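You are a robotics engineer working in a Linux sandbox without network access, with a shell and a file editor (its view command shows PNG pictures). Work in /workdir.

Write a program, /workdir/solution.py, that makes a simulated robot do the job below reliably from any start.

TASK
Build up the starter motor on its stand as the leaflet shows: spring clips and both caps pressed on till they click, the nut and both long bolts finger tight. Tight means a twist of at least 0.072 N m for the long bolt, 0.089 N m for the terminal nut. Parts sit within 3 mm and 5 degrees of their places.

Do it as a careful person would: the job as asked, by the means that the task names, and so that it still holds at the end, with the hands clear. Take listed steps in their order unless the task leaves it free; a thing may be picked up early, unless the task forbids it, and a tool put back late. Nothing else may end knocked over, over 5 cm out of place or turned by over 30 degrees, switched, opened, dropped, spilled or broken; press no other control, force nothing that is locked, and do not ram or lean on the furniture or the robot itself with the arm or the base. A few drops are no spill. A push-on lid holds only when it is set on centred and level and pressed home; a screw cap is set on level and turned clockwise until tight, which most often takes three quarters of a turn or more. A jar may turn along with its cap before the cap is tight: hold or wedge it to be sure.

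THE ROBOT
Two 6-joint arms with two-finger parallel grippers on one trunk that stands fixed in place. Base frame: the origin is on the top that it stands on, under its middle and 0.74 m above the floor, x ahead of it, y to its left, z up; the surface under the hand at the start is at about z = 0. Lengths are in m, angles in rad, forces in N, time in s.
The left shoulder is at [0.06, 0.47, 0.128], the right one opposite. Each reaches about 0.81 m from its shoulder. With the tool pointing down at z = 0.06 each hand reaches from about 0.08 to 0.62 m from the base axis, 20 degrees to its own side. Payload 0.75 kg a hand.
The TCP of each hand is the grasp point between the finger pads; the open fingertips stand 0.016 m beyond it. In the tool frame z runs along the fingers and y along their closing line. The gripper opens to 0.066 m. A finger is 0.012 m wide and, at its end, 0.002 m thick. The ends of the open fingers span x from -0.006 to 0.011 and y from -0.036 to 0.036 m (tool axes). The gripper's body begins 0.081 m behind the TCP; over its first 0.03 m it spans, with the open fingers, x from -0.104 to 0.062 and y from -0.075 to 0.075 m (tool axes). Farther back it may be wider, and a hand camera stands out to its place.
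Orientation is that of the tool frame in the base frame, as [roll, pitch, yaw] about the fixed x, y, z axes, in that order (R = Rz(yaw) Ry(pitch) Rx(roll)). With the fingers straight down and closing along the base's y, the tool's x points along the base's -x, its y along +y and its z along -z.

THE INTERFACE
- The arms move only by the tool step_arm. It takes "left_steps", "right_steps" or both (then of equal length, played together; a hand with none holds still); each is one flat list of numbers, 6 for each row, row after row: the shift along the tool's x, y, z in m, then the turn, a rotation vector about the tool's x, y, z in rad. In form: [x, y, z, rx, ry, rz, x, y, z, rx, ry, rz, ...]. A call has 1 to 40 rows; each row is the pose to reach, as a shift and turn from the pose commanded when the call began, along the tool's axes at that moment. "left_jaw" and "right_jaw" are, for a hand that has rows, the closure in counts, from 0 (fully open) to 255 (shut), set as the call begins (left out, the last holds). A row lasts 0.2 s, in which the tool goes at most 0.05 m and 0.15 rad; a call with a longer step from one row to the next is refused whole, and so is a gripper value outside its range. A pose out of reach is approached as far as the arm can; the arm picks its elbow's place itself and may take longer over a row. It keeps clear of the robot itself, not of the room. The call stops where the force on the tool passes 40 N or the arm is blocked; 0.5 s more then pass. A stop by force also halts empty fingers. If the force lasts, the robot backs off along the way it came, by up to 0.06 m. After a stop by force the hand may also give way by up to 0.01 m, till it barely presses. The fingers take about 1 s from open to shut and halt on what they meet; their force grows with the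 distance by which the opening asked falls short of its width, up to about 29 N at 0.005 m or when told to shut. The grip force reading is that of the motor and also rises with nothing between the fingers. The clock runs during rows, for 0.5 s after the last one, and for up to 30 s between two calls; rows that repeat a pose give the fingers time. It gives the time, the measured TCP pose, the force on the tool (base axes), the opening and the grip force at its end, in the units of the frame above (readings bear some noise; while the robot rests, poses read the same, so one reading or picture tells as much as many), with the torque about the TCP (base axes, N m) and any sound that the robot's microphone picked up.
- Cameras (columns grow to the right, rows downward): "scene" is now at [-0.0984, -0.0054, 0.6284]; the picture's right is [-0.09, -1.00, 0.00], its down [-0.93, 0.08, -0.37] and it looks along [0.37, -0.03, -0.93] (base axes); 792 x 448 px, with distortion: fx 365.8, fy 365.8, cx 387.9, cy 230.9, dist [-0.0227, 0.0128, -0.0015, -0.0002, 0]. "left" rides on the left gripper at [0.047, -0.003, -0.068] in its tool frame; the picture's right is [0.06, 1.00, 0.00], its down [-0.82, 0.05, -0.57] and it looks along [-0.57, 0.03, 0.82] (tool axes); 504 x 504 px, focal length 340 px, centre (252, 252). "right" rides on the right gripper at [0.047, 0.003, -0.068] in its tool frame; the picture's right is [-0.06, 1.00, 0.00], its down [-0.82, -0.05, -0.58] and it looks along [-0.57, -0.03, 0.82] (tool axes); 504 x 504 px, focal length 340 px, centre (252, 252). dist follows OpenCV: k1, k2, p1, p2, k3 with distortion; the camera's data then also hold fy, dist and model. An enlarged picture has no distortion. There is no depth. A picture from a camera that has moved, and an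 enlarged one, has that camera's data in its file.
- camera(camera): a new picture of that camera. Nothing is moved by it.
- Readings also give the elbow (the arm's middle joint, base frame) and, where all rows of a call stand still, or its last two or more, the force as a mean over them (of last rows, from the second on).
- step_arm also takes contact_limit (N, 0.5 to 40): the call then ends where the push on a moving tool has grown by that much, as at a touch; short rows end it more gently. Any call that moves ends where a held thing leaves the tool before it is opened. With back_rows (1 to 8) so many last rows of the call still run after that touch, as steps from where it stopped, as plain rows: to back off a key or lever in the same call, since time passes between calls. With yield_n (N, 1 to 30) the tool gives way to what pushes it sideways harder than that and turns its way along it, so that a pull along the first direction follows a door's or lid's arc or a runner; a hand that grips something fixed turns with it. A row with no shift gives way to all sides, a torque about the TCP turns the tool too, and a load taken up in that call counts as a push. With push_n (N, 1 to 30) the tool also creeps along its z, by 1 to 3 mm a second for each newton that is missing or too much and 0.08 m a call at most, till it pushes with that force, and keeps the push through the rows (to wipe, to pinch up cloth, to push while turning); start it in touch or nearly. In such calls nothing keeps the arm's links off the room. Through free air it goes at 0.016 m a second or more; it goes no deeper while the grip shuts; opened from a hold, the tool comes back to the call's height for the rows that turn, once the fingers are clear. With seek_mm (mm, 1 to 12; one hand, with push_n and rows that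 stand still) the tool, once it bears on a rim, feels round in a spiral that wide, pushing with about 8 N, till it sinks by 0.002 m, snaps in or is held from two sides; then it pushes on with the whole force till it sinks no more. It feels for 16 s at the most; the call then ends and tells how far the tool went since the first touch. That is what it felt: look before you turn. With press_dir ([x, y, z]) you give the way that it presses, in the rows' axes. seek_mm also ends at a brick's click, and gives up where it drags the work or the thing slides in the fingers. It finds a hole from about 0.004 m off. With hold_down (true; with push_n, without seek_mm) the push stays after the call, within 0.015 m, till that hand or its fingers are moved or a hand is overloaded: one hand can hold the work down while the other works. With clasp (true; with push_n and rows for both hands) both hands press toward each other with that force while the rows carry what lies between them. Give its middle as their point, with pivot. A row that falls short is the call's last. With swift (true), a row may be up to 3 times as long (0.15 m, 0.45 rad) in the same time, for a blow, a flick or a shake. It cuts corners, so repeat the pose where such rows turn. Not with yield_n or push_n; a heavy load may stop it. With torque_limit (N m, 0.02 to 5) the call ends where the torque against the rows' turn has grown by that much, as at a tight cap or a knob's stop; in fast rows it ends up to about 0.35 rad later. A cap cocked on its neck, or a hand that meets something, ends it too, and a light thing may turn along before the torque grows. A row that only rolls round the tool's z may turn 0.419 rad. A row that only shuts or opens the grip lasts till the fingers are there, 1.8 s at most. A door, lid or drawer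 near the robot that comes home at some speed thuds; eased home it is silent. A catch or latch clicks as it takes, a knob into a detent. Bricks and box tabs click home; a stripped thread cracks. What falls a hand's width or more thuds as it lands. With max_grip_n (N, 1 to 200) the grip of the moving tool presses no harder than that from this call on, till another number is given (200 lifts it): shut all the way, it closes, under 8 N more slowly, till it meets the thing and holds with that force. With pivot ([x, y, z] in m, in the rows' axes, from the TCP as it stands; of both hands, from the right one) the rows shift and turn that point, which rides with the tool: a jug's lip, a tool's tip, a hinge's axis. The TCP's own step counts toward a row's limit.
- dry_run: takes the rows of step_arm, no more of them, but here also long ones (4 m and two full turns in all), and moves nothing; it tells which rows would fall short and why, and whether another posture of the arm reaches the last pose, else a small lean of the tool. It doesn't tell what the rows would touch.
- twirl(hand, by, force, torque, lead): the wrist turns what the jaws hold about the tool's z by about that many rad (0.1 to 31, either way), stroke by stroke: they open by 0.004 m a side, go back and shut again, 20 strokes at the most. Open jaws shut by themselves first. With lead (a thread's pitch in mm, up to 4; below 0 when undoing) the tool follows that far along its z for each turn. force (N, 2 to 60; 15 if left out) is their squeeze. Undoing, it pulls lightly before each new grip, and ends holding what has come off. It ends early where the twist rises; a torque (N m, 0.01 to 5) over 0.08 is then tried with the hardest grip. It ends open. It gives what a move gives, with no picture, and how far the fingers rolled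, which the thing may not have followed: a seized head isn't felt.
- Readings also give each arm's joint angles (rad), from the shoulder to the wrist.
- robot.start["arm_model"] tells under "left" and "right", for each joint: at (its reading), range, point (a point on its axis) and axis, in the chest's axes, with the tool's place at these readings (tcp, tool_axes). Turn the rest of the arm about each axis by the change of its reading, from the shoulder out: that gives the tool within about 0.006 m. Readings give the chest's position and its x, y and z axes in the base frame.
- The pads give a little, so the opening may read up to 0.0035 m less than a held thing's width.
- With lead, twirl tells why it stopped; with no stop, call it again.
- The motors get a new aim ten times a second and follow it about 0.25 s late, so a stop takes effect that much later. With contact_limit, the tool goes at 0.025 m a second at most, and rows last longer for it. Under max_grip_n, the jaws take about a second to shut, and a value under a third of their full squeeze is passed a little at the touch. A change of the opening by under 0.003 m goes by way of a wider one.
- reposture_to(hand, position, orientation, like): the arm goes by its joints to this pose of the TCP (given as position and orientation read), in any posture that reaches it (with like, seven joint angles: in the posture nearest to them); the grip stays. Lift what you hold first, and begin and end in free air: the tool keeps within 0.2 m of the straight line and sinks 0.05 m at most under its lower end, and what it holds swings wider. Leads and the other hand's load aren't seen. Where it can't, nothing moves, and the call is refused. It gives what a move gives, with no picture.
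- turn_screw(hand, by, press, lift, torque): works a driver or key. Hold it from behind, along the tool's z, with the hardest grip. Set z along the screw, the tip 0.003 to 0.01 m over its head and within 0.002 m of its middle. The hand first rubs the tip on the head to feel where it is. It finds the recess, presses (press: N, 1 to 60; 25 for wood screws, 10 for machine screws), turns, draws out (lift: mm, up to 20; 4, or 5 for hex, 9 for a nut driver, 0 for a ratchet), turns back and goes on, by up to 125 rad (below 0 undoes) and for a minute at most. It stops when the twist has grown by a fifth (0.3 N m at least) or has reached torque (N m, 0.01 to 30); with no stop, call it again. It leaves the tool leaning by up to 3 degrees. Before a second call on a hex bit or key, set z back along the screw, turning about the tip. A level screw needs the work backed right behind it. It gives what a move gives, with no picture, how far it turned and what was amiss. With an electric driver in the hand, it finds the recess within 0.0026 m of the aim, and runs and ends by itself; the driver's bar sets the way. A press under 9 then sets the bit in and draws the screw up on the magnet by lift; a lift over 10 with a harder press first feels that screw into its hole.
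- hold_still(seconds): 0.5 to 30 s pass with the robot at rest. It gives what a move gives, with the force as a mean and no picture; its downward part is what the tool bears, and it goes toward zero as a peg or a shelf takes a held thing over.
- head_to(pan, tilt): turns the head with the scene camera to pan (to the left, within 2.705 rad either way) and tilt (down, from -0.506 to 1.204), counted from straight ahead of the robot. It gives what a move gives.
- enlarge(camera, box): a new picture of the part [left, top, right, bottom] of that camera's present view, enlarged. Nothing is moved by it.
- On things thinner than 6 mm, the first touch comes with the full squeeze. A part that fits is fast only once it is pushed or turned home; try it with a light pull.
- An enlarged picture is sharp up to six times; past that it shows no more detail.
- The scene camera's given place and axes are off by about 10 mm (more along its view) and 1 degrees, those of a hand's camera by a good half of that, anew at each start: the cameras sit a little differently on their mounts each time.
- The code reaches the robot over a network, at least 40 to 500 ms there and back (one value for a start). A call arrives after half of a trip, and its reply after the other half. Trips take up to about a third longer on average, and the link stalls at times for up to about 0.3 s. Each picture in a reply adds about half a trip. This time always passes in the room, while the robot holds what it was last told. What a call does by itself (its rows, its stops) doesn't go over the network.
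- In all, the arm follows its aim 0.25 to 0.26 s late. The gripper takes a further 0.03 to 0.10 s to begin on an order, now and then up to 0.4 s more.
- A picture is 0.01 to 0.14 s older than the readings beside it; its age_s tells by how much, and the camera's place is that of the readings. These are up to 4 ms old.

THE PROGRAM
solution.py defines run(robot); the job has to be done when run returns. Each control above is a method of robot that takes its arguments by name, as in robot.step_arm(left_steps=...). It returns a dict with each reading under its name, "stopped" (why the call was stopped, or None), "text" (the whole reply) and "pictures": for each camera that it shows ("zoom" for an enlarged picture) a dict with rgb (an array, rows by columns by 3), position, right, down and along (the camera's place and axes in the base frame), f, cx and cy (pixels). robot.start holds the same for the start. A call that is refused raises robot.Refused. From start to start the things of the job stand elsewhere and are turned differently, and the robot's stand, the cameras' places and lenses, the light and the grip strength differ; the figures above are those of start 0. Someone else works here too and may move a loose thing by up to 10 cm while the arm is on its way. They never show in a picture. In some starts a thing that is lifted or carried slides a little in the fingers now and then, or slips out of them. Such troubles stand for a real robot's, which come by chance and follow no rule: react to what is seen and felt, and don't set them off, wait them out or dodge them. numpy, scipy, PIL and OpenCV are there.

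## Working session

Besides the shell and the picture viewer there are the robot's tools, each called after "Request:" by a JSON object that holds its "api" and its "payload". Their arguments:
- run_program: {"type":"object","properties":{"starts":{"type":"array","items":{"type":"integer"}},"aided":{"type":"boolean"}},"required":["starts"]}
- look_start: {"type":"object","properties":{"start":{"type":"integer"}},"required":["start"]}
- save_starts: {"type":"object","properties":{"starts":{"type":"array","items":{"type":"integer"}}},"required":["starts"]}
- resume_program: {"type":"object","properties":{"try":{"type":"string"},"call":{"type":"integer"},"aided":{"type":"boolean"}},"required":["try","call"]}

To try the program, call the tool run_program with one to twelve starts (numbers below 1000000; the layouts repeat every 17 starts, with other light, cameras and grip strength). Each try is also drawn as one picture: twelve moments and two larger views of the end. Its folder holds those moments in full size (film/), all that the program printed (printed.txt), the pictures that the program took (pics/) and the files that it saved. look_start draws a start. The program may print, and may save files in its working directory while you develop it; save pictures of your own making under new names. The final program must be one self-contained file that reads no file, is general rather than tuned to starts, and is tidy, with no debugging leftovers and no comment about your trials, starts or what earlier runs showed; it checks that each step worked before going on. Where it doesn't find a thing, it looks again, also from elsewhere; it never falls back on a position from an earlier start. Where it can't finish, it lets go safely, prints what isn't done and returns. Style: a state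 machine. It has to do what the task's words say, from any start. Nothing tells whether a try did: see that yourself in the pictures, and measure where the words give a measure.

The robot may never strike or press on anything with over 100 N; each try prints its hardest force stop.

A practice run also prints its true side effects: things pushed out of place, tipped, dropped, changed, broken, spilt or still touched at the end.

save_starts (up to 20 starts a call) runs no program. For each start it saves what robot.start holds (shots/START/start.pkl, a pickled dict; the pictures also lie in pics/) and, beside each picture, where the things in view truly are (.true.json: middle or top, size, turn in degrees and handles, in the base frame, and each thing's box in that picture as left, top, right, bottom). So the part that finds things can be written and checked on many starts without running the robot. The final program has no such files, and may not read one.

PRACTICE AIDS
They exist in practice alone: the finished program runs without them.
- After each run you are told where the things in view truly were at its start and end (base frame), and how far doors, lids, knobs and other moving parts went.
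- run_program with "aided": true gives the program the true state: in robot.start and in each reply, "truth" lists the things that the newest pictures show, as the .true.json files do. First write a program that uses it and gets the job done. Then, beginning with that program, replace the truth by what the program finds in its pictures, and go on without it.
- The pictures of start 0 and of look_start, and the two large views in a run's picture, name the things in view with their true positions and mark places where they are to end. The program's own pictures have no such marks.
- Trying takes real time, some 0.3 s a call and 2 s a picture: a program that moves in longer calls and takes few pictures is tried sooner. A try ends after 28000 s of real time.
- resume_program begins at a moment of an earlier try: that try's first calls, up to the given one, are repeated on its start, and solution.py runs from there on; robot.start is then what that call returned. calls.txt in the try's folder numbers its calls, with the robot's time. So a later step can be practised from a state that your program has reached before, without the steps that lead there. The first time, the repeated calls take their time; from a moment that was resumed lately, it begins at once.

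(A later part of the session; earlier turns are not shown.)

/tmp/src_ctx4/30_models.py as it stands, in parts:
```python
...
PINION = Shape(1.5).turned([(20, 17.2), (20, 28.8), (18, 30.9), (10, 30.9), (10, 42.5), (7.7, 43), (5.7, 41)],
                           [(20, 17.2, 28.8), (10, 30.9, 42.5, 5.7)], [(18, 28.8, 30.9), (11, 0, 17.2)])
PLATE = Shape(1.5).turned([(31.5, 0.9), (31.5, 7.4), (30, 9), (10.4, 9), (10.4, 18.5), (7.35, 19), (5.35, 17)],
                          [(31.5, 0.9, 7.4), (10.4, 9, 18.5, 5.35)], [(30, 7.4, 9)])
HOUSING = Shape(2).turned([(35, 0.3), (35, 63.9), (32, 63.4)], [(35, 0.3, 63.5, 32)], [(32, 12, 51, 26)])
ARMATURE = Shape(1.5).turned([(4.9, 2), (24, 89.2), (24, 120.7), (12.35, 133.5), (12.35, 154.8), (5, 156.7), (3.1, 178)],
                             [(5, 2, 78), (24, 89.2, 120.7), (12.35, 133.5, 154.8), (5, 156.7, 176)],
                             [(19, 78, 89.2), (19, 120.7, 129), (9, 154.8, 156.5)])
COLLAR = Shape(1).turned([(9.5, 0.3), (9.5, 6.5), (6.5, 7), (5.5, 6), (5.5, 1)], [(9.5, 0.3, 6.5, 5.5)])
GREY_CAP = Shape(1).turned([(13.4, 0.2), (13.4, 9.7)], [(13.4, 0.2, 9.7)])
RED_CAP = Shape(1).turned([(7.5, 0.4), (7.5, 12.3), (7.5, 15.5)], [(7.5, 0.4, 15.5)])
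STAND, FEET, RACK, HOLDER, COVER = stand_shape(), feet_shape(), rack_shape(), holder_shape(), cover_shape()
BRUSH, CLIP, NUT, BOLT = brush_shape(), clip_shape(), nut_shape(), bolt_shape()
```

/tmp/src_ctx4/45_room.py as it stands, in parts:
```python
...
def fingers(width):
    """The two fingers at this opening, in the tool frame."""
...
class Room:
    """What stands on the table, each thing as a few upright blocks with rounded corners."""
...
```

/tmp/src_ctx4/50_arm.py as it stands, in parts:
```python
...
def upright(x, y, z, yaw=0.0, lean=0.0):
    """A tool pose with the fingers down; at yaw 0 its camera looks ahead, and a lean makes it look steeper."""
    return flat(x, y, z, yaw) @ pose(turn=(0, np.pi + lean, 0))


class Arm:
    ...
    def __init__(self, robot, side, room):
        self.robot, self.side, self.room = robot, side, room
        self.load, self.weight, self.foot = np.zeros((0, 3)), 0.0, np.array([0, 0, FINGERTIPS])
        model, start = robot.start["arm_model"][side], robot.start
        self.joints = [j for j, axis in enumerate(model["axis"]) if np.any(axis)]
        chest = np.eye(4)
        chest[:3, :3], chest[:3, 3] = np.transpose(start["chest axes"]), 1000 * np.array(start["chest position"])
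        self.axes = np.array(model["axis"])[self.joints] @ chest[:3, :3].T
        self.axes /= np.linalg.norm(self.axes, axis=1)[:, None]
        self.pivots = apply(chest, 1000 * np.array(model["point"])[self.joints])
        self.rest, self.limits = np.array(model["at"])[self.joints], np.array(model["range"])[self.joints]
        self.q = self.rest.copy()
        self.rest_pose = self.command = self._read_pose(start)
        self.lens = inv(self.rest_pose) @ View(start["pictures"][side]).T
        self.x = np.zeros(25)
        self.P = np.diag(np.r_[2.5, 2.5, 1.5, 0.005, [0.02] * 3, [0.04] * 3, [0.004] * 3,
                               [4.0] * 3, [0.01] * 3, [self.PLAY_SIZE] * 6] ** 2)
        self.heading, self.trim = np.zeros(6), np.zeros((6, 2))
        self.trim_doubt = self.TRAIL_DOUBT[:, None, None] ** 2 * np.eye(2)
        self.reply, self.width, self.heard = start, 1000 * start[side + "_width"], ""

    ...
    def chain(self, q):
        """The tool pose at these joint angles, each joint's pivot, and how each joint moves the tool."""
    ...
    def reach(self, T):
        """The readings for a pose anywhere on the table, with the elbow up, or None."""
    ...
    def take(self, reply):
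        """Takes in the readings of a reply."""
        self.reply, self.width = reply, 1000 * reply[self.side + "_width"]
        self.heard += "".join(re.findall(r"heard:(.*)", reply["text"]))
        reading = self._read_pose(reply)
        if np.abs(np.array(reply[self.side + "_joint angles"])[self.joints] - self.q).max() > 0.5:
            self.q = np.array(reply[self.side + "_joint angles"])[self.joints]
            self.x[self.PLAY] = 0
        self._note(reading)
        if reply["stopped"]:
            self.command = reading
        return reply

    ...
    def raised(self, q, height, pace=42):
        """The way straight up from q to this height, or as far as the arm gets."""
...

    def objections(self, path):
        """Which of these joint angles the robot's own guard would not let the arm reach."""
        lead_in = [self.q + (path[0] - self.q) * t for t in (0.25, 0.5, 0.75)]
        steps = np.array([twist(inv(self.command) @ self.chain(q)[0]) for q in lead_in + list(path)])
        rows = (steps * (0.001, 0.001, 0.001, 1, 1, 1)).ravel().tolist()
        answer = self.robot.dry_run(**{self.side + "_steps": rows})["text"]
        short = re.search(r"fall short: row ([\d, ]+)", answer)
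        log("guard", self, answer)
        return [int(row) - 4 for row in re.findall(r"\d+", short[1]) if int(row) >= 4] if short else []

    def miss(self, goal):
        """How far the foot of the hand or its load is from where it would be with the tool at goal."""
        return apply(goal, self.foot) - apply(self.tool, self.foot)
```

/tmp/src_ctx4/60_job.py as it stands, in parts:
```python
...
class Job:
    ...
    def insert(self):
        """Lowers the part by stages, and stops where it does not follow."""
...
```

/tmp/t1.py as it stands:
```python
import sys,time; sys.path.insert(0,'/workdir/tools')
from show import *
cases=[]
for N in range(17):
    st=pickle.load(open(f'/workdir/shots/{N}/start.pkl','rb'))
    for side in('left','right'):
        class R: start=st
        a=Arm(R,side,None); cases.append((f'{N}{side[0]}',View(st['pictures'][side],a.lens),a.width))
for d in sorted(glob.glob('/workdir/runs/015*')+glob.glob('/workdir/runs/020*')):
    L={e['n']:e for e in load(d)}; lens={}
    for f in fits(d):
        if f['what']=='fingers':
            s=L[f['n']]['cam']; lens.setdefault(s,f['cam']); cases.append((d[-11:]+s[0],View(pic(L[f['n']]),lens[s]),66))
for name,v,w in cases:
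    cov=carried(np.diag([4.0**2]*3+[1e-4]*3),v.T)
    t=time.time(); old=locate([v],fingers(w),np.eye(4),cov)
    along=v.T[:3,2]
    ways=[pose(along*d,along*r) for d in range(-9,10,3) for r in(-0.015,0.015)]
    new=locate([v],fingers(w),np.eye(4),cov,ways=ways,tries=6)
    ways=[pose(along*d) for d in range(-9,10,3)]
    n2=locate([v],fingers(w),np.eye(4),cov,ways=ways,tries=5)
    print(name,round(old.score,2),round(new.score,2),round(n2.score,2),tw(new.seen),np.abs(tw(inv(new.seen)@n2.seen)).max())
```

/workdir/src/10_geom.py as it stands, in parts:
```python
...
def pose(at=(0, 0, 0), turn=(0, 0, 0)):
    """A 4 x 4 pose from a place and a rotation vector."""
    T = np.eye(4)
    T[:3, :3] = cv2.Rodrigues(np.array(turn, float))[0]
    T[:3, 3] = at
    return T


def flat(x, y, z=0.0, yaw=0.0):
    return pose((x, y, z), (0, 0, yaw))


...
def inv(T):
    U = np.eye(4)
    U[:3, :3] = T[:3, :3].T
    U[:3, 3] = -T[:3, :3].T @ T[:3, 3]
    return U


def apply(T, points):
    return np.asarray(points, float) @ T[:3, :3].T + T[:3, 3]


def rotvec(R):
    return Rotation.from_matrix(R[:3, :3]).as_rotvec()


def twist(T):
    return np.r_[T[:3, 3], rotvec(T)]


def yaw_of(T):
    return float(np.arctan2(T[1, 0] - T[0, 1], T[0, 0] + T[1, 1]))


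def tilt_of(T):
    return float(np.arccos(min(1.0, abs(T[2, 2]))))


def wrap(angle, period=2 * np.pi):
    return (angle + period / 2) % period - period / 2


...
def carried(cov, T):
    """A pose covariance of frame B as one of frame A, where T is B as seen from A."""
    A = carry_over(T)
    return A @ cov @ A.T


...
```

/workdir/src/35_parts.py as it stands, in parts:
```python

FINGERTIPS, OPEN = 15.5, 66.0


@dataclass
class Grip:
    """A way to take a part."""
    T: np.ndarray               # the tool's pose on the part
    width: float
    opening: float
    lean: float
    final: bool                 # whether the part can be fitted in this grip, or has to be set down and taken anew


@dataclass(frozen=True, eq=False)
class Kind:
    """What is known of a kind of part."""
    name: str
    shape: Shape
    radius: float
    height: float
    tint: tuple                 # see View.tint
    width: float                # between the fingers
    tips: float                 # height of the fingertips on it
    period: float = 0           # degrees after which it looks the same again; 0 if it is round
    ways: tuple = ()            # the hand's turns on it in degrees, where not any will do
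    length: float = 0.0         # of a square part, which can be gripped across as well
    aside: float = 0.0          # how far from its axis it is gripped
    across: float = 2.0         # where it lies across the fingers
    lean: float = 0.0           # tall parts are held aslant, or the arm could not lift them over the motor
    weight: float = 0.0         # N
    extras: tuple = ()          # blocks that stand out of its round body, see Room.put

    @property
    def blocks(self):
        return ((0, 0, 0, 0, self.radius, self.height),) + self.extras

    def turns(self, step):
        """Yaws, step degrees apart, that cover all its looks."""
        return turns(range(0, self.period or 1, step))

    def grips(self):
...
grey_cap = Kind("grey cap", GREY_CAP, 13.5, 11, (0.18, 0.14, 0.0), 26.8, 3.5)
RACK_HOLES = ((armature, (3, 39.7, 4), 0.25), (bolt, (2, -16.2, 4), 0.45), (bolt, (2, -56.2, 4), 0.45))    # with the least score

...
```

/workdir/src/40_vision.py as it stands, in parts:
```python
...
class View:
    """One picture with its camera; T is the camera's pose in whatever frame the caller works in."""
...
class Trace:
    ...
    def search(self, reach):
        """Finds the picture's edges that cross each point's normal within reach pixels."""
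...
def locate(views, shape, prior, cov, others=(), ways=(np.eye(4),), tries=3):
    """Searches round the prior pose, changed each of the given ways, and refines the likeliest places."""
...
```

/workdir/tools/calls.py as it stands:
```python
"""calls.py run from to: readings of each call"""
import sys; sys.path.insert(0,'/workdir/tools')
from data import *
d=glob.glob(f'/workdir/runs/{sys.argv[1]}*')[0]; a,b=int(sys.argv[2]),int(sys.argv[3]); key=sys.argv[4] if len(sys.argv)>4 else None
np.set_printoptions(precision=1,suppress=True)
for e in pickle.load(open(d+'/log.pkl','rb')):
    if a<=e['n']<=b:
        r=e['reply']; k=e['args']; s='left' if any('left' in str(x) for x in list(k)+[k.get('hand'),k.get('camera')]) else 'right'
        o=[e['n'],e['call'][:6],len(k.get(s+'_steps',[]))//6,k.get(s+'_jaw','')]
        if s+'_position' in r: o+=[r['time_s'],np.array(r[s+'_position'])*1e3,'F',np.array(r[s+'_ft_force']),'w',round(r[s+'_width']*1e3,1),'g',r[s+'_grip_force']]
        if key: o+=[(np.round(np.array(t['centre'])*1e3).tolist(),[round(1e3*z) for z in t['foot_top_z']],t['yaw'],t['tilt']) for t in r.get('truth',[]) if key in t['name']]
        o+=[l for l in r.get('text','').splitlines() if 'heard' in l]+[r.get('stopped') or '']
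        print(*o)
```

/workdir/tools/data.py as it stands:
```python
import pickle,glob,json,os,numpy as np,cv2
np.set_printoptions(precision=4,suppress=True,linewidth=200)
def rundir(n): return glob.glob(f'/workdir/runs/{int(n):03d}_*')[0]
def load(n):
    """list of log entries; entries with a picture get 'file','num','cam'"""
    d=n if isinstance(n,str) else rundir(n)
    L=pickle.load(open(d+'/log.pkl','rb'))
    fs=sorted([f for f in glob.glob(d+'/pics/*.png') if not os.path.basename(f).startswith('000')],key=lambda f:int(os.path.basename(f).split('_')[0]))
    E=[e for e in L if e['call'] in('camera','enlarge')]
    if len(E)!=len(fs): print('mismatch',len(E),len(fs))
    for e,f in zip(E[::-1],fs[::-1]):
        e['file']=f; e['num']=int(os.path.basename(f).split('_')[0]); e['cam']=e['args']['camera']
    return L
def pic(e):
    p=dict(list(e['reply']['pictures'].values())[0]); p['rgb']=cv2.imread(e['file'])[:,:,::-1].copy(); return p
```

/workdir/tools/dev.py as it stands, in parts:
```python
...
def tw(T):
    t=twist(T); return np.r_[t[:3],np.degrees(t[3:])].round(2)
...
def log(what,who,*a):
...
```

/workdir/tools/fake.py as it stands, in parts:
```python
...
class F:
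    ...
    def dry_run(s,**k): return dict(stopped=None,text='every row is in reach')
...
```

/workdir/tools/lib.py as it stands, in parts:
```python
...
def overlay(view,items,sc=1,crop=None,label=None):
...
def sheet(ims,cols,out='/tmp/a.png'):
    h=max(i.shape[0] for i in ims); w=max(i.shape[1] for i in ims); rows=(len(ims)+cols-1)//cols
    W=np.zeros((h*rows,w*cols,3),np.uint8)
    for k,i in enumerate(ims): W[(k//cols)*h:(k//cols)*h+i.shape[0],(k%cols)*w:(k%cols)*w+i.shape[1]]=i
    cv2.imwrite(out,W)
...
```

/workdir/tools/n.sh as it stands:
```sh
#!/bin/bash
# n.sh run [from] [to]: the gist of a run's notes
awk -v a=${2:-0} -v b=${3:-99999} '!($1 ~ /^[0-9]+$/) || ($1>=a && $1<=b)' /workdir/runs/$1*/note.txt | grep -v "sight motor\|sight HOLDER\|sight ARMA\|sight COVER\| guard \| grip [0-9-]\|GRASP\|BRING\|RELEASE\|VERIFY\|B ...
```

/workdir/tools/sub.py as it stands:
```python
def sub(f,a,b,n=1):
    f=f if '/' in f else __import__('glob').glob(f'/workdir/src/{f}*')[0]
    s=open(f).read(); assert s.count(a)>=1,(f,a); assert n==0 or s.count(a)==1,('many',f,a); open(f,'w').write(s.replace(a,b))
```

```bash
cd /workdir && python - <<'E'
s=open('/tmp/t1.py').read()
i=s.index('for name,v,w in cases:')
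s=s[:i]+'''ims=[];A=[]
for name,v,w in cases:
    cov=carried(np.diag([5.5**2]*3+[1e-4]*3),v.T); along=v.T[:3,2]
    t=time.time(); ways=[pose(along*d) for d in range(-15,16,3)]
    new=locate([v],fingers(w),np.eye(4),cov,ways=ways,tries=10); t=time.time()-t
    A.append(tw(new.seen))
    if new.score<0.83: print(name,round(new.score,2),tw(new.seen),round(t,1)); ims.append(overlay(v,[(fingers(w),new.T)],label=name)[130:430])
print(np.std(A[:34],0),np.abs(A).max(0),np.mean(A[:34],0))
sheet(ims,2)
'''
open('/tmp/t1.py','w').write(s)
E
python /tmp/t1.py
```

```text
3l 0.8 [ 0.   -1.51 -6.9   0.93  0.27  0.3 ] 0.1
6l 0.74 [-0.51 -0.04  0.11  0.5   0.37 -0.36] 0.1
9l 0.82 [ 1.58  2.34 -2.03  0.06  0.4   1.03] 0.1
11l 0.8 [-10.43   6.33   9.84   0.09   0.24  -0.31] 0.1
16l 0.75 [-3.63 -0.58  2.26  0.28  0.57  0.91] 0.1
[4.0497 3.7756 5.0932 0.3975 0.2842 0.4577] [10.43  7.63 12.9   0.98  0.8   1.03] [-1.1718  0.0756  2.1794  0.0356  0.2135  0.0729]
```

View /tmp/a.png

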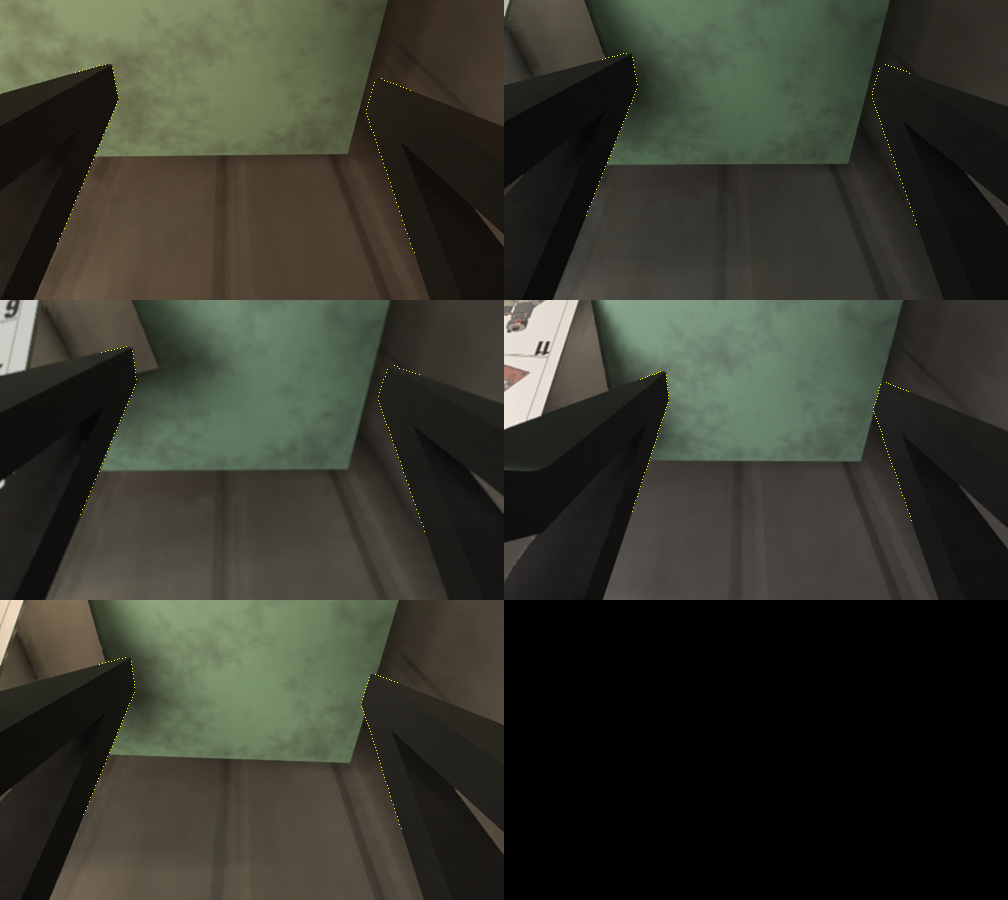

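```bash
cd /workdir && python - <<'E'
import pickle,glob,collections
C=collections.Counter()
for f in glob.glob('runs/0[12]*/log.pkl'):
    for e in pickle.load(open(f,'rb')):
        for l in e['reply'].get('text','').splitlines():
            if 'heard' in l: C[(e['call'],l)]+=1
for k,v in C.items(): print(v,k)
E
tools/n.sh 020_start17 58 88; python tools/calls.py 020_start17 62 80 housing | cut -c1-170; grep -n "heard" runs/020_start{17,21}/note.txt | cut -c1-90
```

```text
11 ('step_arm', 'heard: snap')
3 ('step_arm', 'heard: pop')

59 entry [-0. 0.3 -1.7]
60 stage 0.5 [-0.1 -0.1 -0.5]
64 sight PLATE 0.63 380 [0.6 -0.5 -0.6 0. 0.5 0. ] | verify felt [0.1 0.1 1. -0.4 -0.6 -30.2] seen [0.3 -0.7 -0.4 0.2 0.5 -30.2] TRUE re plate [-0.5 -1. ] z[78, 97] yaw -113.0 tilt 0 | [104s] CHOOSE field housing
65 grips 13.5 0.0 23 True
67 sight HOUSING 0.69 259 [0.1 -0. -0.1 0.1 0.1 -1.5] | part [0.1 -0.1 -0. 0. 0. 0. ] [-68.9 127.2 -0. ] 0 TRUE housing [-69.5 127. ] z[0, 64] yaw -91.0 tilt 0
70 lowered [-0.2 0.1 -0.3]
71 grasped 3.2
73 held HOUSING 0.59 162 [1.3 2.4 -1.1 -0. -1.2 -0.7] | hold 7.6 [1.3 2.4 -1.1 0. -1.1 -0.7]
75 held HOUSING 0.37 180 [6.2 -0.9 -6.5 -1. -6.4 -0. ] | hold 124.1 [7.6 1.4 -7.4 -1.1 -7.5 -0.7] | align [-1.8 0.6 5.2] [-2.2 5.5 0.3]
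77 held HOUSING 0.26 210 [11.4 -10.2 -13.3 -5.7 -10.5 1.4] | trouble the field housing is no longer in the hand | [122s] RECOVER
78 STOPPED step_arm stopped in row 3 (left hand): the held thing left the tool; the commanded pose is now the measured one
79 trouble the left arm stopped short: stopped in row 3 (left hand): the held thing left the tool; the commanded pose is now the measured one | [125s] RECOVER
83 [128s] INSPECT
87 inspected 0.6 628 [-1.2 -1.7 -0.3 0.1 -0.1 -0.6] | inspected 0.4 626 [-0.9 -1.4 1.4 -0.9 -2.7 4. ] | [134s] CHOOSE armature
62 step_a 1 142 102.2 [186.8   8.8 106.8] F [ 1.2 -5.   0.6] w 28.9 g 0.1 ([116.0, 132.0, 32.0], [0, 64], -91.0, 0) 
63 step_a 5  103.8 [186.8   8.8 142. ] F [ 0.5 -0.1 -7.5] w 28.9 g 0.1 ([116.0, 132.0, 32.0], [0, 64], -91.0, 0) 
64 camera 0  ([116.0, 132.0, 32.0], [0, 64], -91.0, 0) 
65 dry_ru 5  ([116.0, 132.0, 32.0], [0, 64], -91.0, 0) 
66 step_a 6 166 109.3 [150.1 138.3 111. ] F [  3.3 -13.1   0.7] w 22.8 g 0.1 ([116.0, 132.0, 32.0], [0, 64], -91.0, 0) 
67 camera 0  ([116.0, 132.0, 32.0], [0, 64], -91.0, 0) 
68 step_a 4  111.5 [151.2 135.5  83.9] F [ 0.3 -1.3  5.6] w 22.8 g 0.1 ([116.0, 132.0, 32.0], [0, 64], -91.0, 0) 
69 step_a 4  112.9 [151.5 135.5  75.5] F [-0.8 -1.6  5.4] w 22.8 g 0.1 ([116.0, 132.0, 32.0], [0, 64], -91.0, 0) 
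70 step_a 3  114.1 [151.5 136.   71.4] F [ 1.7 -6.6  1.7] w 22.8 g 0.1 ([116.0, 132.0, 32.0], [0, 64], -91.0, 0) 
71 step_a 1 255 115.5 [151.2 136.   71.2] F [ 0.8  0.1 -0.4] w 3.2 g 21.6 ([117.0, 134.0, 32.0], [0, 64], -95.0, 0) 
72 step_a 5  117.1 [149.5 136.7  97.5] F [ -0.5  -1.3 -14.3] w 3.2 g 22.0 ([116.0, 135.0, 58.0], [25, 91], -95.0, 1) 
73 camera 0  ([116.0, 135.0, 58.0], [25, 91], -95.0, 1) 
74 step_a 8  120.0 [213.   21.2 175.1] F [ -7.1  17.9 -11.6] w 4.3 g 22.3 ([187.0, 6.0, 127.0], [87, 167], -68.0, 13) 
75 camera 0  ([187.0, 6.0, 127.0], [87, 167], -68.0, 13) 
76 step_a 5  122.3 [217.9  22.  180. ] F [-2.5  3.8 -8.8] w 3.1 g 22.0 ([192.0, 6.0, 126.0], [86, 167], -70.0, 14) 
77 camera 0  ([192.0, 6.0, 126.0], [86, 167], -70.0, 14) 
78 step_a 3  124.0 [217.6  21.4 191.7] F [-1.5  4.9 -2.7] w 0.0 g 17.0 ([184.0, 3.0, 114.0], [82, 146], -69.0, 0) stopped in row 3 (left hand): the held thing left the to
79 repost 0  124.9 [214.8  19.7 192.3] F [ 3.2 -7.3 -0.7] w 0.0 g 17.1 ([184.0, 3.0, 114.0], [82, 146], -69.0, 0) 
80 camera 0  ([184.0, 3.0, 114.0], [82, 146], -69.0, 0) 
runs/020_start17/note.txt:495:402   said: heard: snap
runs/020_start17/note.txt:498:403   said: heard: pop
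runs/020_start17/note.txt:587:486   said: heard: snap
runs/020_start21/note.txt:480:404   said: heard: snap
runs/020_start21/note.txt:483:405   said: heard: pop
runs/020_start21/note.txt:514:425   said: heard: snap
runs/020_start21/note.txt:517:426   said: heard: pop
runs/020_start21/note.txt:558:452   said: heard: snap
runs/020_start21/note.txt:640:523   said: heard: snap
runs/020_start21/note.txt:905:779   said: heard: snap
runs/020_start21/note.txt:942:801   said: heard: snap
```

```bash
cd /workdir && python - <<'E'
import sys; sys.path.insert(0,'tools')
from sub import sub
sub('10','''    return float(np.arccos(min(1.0, abs(T[2, 2]))))''','''    return float(np.arccos(np.clip(T[2, 2], -1, 1)))''')
s=open('src/35_parts.py').read()
i=s.index('FINGERTIPS, OPEN'); j=s.index('RACK_HOLES')
s=s[:i]+'''FINGERTIPS, OPEN = 15.5, 66.0
TIP_CORNERS = np.array([(9, 0, FINGERTIPS), (-1, 0, FINGERTIPS), (-6, 0, 13)])
BODY_CORNERS = np.array([(62, 0, -70), (-113, 0, -97)])


@dataclass
class Grip:
    """A way to take a part."""
    T: np.ndarray               # the tool's pose on the part
    span: tuple                 # the least and most that the fingers may stay apart on it
    opening: float
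    merit: float
    final: bool                 # whether the part can be fitted in this grip, or has to be set down and taken anew


@dataclass(frozen=True, eq=False)
class Kind:
    """What is known of a kind of part."""
    name: str
    shape: Shape
    radius: float
    height: float
    tint: tuple                 # see View.tint
    width: float                # between the fingers
    tips: float                 # height of the fingertips on it
    period: float = 0           # degrees after which it looks the same again; 0 if it is round
    ways: tuple = ()            # the hand's turns on it in degrees, where not any will do
    length: float = 0.0         # of a square part, which can be gripped across as well
    aside: float = 0.0          # how far from its axis it is gripped
    across: float = 2.0         # where it lies across the fingers
    lean: float = 0.0           # tall parts are held aslant, or the arm could not lift them over the motor
    weight: float = 0.0         # N
    extras: tuple = ()          # blocks that stand out of its round body, see Room.put
    rests: tuple = ()           # how it may lie when it has fallen over: its tilt and its spin in degrees
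    belly: tuple = ()           # the height on it at which it is pinched then, and its least and most width there

    @property
    def blocks(self):
        return ((0, 0, 0, 0, self.radius, self.height),) + self.extras

    @cached_property
    def outside(self):
        return self.shape.outside()

    def ground(self, T):
        """The spot on the table under its middle."""
        return flat(*apply(T, (0, 0, self.height / 2))[:2])

    def lie(self, tilt, spin):
        """Its pose when it lies so with its middle over the origin."""
        T = pose(turn=(0, np.radians(tilt), 0)) @ flat(0, 0, 0, np.radians(spin))
        return flat(0, 0, -apply(T, self.outside)[:, 2].min()) @ inv(self.ground(T)) @ T

    def poses(self, step, fallen=False):
        """Poses over the origin, about step degrees apart, that cover all its looks, standing or also fallen over."""
        poses = turns(range(0, self.period or 1, step))
        for tilt, spin in self.rests if fallen else ():
            period = 360 if tilt < 180 else self.period or 1
            poses += [turn @ self.lie(tilt, spin) for turn in turns(np.arange(0, period, min(step, 400 / self.height)))]
        return poses

    def like(self, T, other):
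        """Of the poses in which it looks as at T, the one nearest to the other."""
        spin = yaw_of(inv(T) @ other)
        return T @ flat(0, 0, 0, spin - wrap(spin, np.radians(self.period)) if self.period else spin)

    def grips(self, T, awkward):
        """The handy or the awkward ways to take it as it stands or lies at T."""
        if tilt_of(T) > 0.6:
            return list(self.pinches(T)) if self.belly and not awkward else []
        ways = [(turn, (self.width,) * 2) for turn in self.ways or range(0, 360, 30)]
        if self.length:
            ways += [(turn, (self.length,) * 2) for turn in (90, 270)]
            ways += [(turn, sorted((self.width, self.length))) for turn in range(0, 360, 15) if turn % 90 and awkward]
        grips = []
        for lean in (0,) if self.lean else (0, -0.2, 0.2, -0.4, 0.4, -0.6, 0.6, -0.8)[:8 if awkward else 5]:
            for turn, span in ways:
                U = upright(0, self.aside, 0, 0, self.lean + lean) @ pose((-self.across, 0, -FINGERTIPS))
                U = flat(0, 0, self.tips - apply(U, TIP_CORNERS)[:, 2].min(), np.radians(turn)) @ U
                width = np.abs(U[:2, 1]) @ (self.length, self.width) if self.length else self.width
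                final = abs(lean) < 0.5 and not (self.length and (lean or turn % 180))
                grips += [Grip(U, span, min(width + spare, OPEN), spare / 5 - 10 * abs(lean) - 3 * (span[0] != span[1]), final)
                          for spare in (20, 10)]
        return grips

    def pinches(self, T):
        """The ways to take it when it has fallen over; the better it can be stood up from one, the more its merit."""
        height, *span = self.belly
        along = T[:, 2] if tilt_of(T) < 2.8 else T[:, 0]
        for turn in np.radians((0, 180) if tilt_of(T) < 2.8 else range(0, 360, 90 if self.length else 60)):
            for lean in np.arange(-0.85, 0.7, 0.1):
                U = upright(*apply(T, (0, 0, height)), np.arctan2(along[1], along[0]) + turn, lean) @ pose((-1, 0, -9.5))
                lift = max(0, 1.2 - apply(U, TIP_CORNERS)[:, 2].min())
                U = inv(T) @ flat(0, 0, lift) @ U
                cost = 40 * abs(rotvec(U @ inv(upright(0, 0, 0, 0, self.lean)))[1]) if self.lean else self.landing(inv(U))[0]
                for spare in (20, 10):
                    yield Grip(U, span, min(span[1] + spare, OPEN), spare / 5 - cost / 8 - lift / 4 - abs(lean), bool(self.lean))

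    def landing(self, hold):
        """How far from upright it comes to rest at best, set down out of this hold; and the tool's pose for that."""
        ranked, rests = [], np.array([tilt for tilt, _ in self.rests] + [0] * (not self.lean))
        for lean in np.arange(-0.9, 0.8, 0.02):
            T = upright(0, 0, 0, 0, lean)
            low, tilt = apply(T @ hold, self.outside)[:, 2].min(), np.degrees(tilt_of(T @ hold))
            drop = max(0, low + 0.5 - apply(T, TIP_CORNERS)[:, 2].min())
            T = flat(0, 0, drop - low) @ inv(self.ground(T @ hold)) @ T
            tight = max(0, 12 - apply(T, BODY_CORNERS)[:, 2].min())
            ranked.append(((rests + 0.3 * (rests - tilt) ** 2).min() + 3 * drop + 0.5 * tight ** 2, T))
        return min(ranked, key=lambda one: one[0])


HEXAGON = (0, 60, 120, 180, 240, 300)
pinion = Kind("drive pinion", PINION, 20, 43, (0.25, -0.15, -0.55), 20, 32,
              rests=((62, 0), (90, 0), (126, 0), (180, 0)), belly=(23, 40, 40))
plate = Kind("centre plate", PLATE, 31.5, 10, (0.21, 0.13, -0.25), 21, 10.2, extras=((0, 0, 0, 0, 10.5, 19),))
housing = Kind("field housing", HOUSING, 35, 64, (0.1, 0.07, -0.8), 3, 49, aside=33.5, weight=4)
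armature = Kind("armature", ARMATURE, 5, 178, (0.2, 0.05, -0.3), 24.7, 139, lean=-0.28, weight=4,
                extras=((0, 0, 0, 0, 24.5, 128), (0, 0, 0, 0, 12.5, 156)), rests=((90, 0), (78, 0)), belly=(143, 24.7, 24.7))
holder = Kind("brush holder", HOLDER, 35, 16, (0.37, -0.11, -0.64), 57, 10, 360, (45, 135, 225, 315),
              extras=((0, 0, 43, 0, 8, 8), (0, -45, 0, 17, 9, 8)))
nut = Kind("terminal nut", NUT, 8, 16, (0.29, -0.22, -0.38), 13, 5, 60, HEXAGON, across=1.0,
           rests=((94, 30), (180, 0)), belly=(9, 13, 15))
brush = Kind("brush", BRUSH, 7, 16, (0.36, -0.02, -0.55), 8, 10.5, 180, (0, 180), 11.7, across=0.0,
             rests=((90, 0), (90, 90), (180, 0)), belly=(10, 8, 11.7))
clip = Kind("spring clip", CLIP, 10, 24, (-0.02, 0.27, -0.4), 16.3, 10, 180, (0, 180), 11.9, across=1.0,
            rests=((90, 0), (90, 90), (180, 0)), belly=(13, 11.9, 16.3))
collar = Kind("thrust collar", COLLAR, 9.5, 7, (0.31, -0.23, -0.1), 19, 2)
cover = Kind("end cover", COVER, 35.5, 32, (0.21, 0.13, -0.2), 22, 33.2, 180, extras=((0, 0, 43, 0, 7.5, 32), (0, 0, 0, 0, 11, 46)))
bolt = Kind("long bolt", BOLT, 6.5, 117, (0.2, -0.15, -0.2), 10, 110.5, 60, HEXAGON, lean=-0.28,
            rests=((88, 0),), belly=(113, 10, 12.5))
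red_cap = Kind("red cap", RED_CAP, 7.5, 17, (0.98, 0.04, -0.57), 15, 8, rests=((90, 0), (180, 0)), belly=(9.5, 15, 15))
grey_cap = Kind("grey cap", GREY_CAP, 13.5, 11, (0.18, 0.14, 0.0), 26.8, 3.5, rests=((90, 0), (180, 0)), belly=(6, 26.8, 26.8))
'''+s[j:]
open('src/35_parts.py','w').write(s)

# ---- arm
sub('50','''[4.0] * 3, [0.01] * 3''','''[5.0] * 3, [0.009] * 3''')
sub('50','''        self.reply, self.width, self.heard = start, 1000 * start[side + "_width"], ""''','''        self.reply, self.width, self.clicks = start, 1000 * start[side + "_width"], 0''')
sub('50','''        self.heard += "".join(re.findall(r"heard:(.*)", reply["text"]))
''','''        heard = "".join(re.findall(r"heard:(.*)", reply["text"]))
        self.clicks += heard.count("snap") - heard.count("pop")
''')
s=open('src/50_arm.py').read()
i=s.index('    def objections'); j=s.index('    def miss')
s=s[:i]+'''    def objections(self, path):
        """Which of these joint angles the robot's own guard would not let the arm reach."""
        over = self.raised(path[0], 170, 200) or path
        lead_in, steps = list(np.linspace(self.q, over[-1], 7)[1:]), [np.zeros(6)]
        for q in lead_in + list(path):
            step = twist(inv(self.command) @ self.chain(q)[0])
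            other_way = step[3:] * (1 - 2 * np.pi / (np.linalg.norm(step[3:]) + 1e-9))
            steps.append(np.r_[step[:3] / 1000, min(step[3:], other_way, key=lambda turn: np.linalg.norm(turn - steps[-1][3:]))])
        answer = self.robot.dry_run(**{self.side + "_steps": np.ravel(steps[1:]).tolist()})["text"]
        short = re.search(r"fall short: row ([\\d, ]+)", answer)
        log("guard", self, answer)
        rows = [int(row) - 1 - len(lead_in) for row in re.findall(r"\\d+", short[1])] if short else []
        return [row for row in rows if row >= 0]

'''+s[j:]
open('src/50_arm.py','w').write(s)
E
grep -h "guard" runs/020*/note.txt | cut -c1-330 | sed 's/^[0-9]* *//' | sort | uniq -c | sort -rn | head -8
```

```text
     68 guard every row is in reach
     16 guard right hand would fall short: row 4, 5 (row 4: the arm would meet the robot's body; short by 0.033 m and 0.105 rad; no clear posture reaches the last pose from here)
     16 guard right hand would fall short: row 4, 5 (row 4: the arm would meet the robot's body; short by 0.027 m and 0.087 rad; no clear posture reaches the last pose from here)
     14 guard right hand would fall short: row 4, 5 (row 4: the arm would meet the robot's body; short by 0.041 m and 0.384 rad; no clear posture reaches the last pose from here)
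     14 guard right hand would fall short: row 4, 5 (row 4: the arm would meet the robot's body; short by 0.033 m and 0.297 rad; no clear posture reaches the last pose from here)
     14 guard right hand would fall short: row 4, 5 (row 4: the arm would meet the robot's body; short by 0.025 m and 0.227 rad; no clear posture reaches the last pose from here)
     14 guard right hand would fall short: row 4, 5 (row 4: the arm would meet the robot's body; short by 0.019 m and 0.07 rad; no clear posture reaches the last pose from here)
     14 guard right hand would fall short: row 4, 5 (row 4: the arm would meet the robot's body; short by 0.011 m and 0.052 rad; no clear posture reaches the last pose from here; it does with the tool turned by [-0.471, 0.105, 0.209] rad about the base axes)
```

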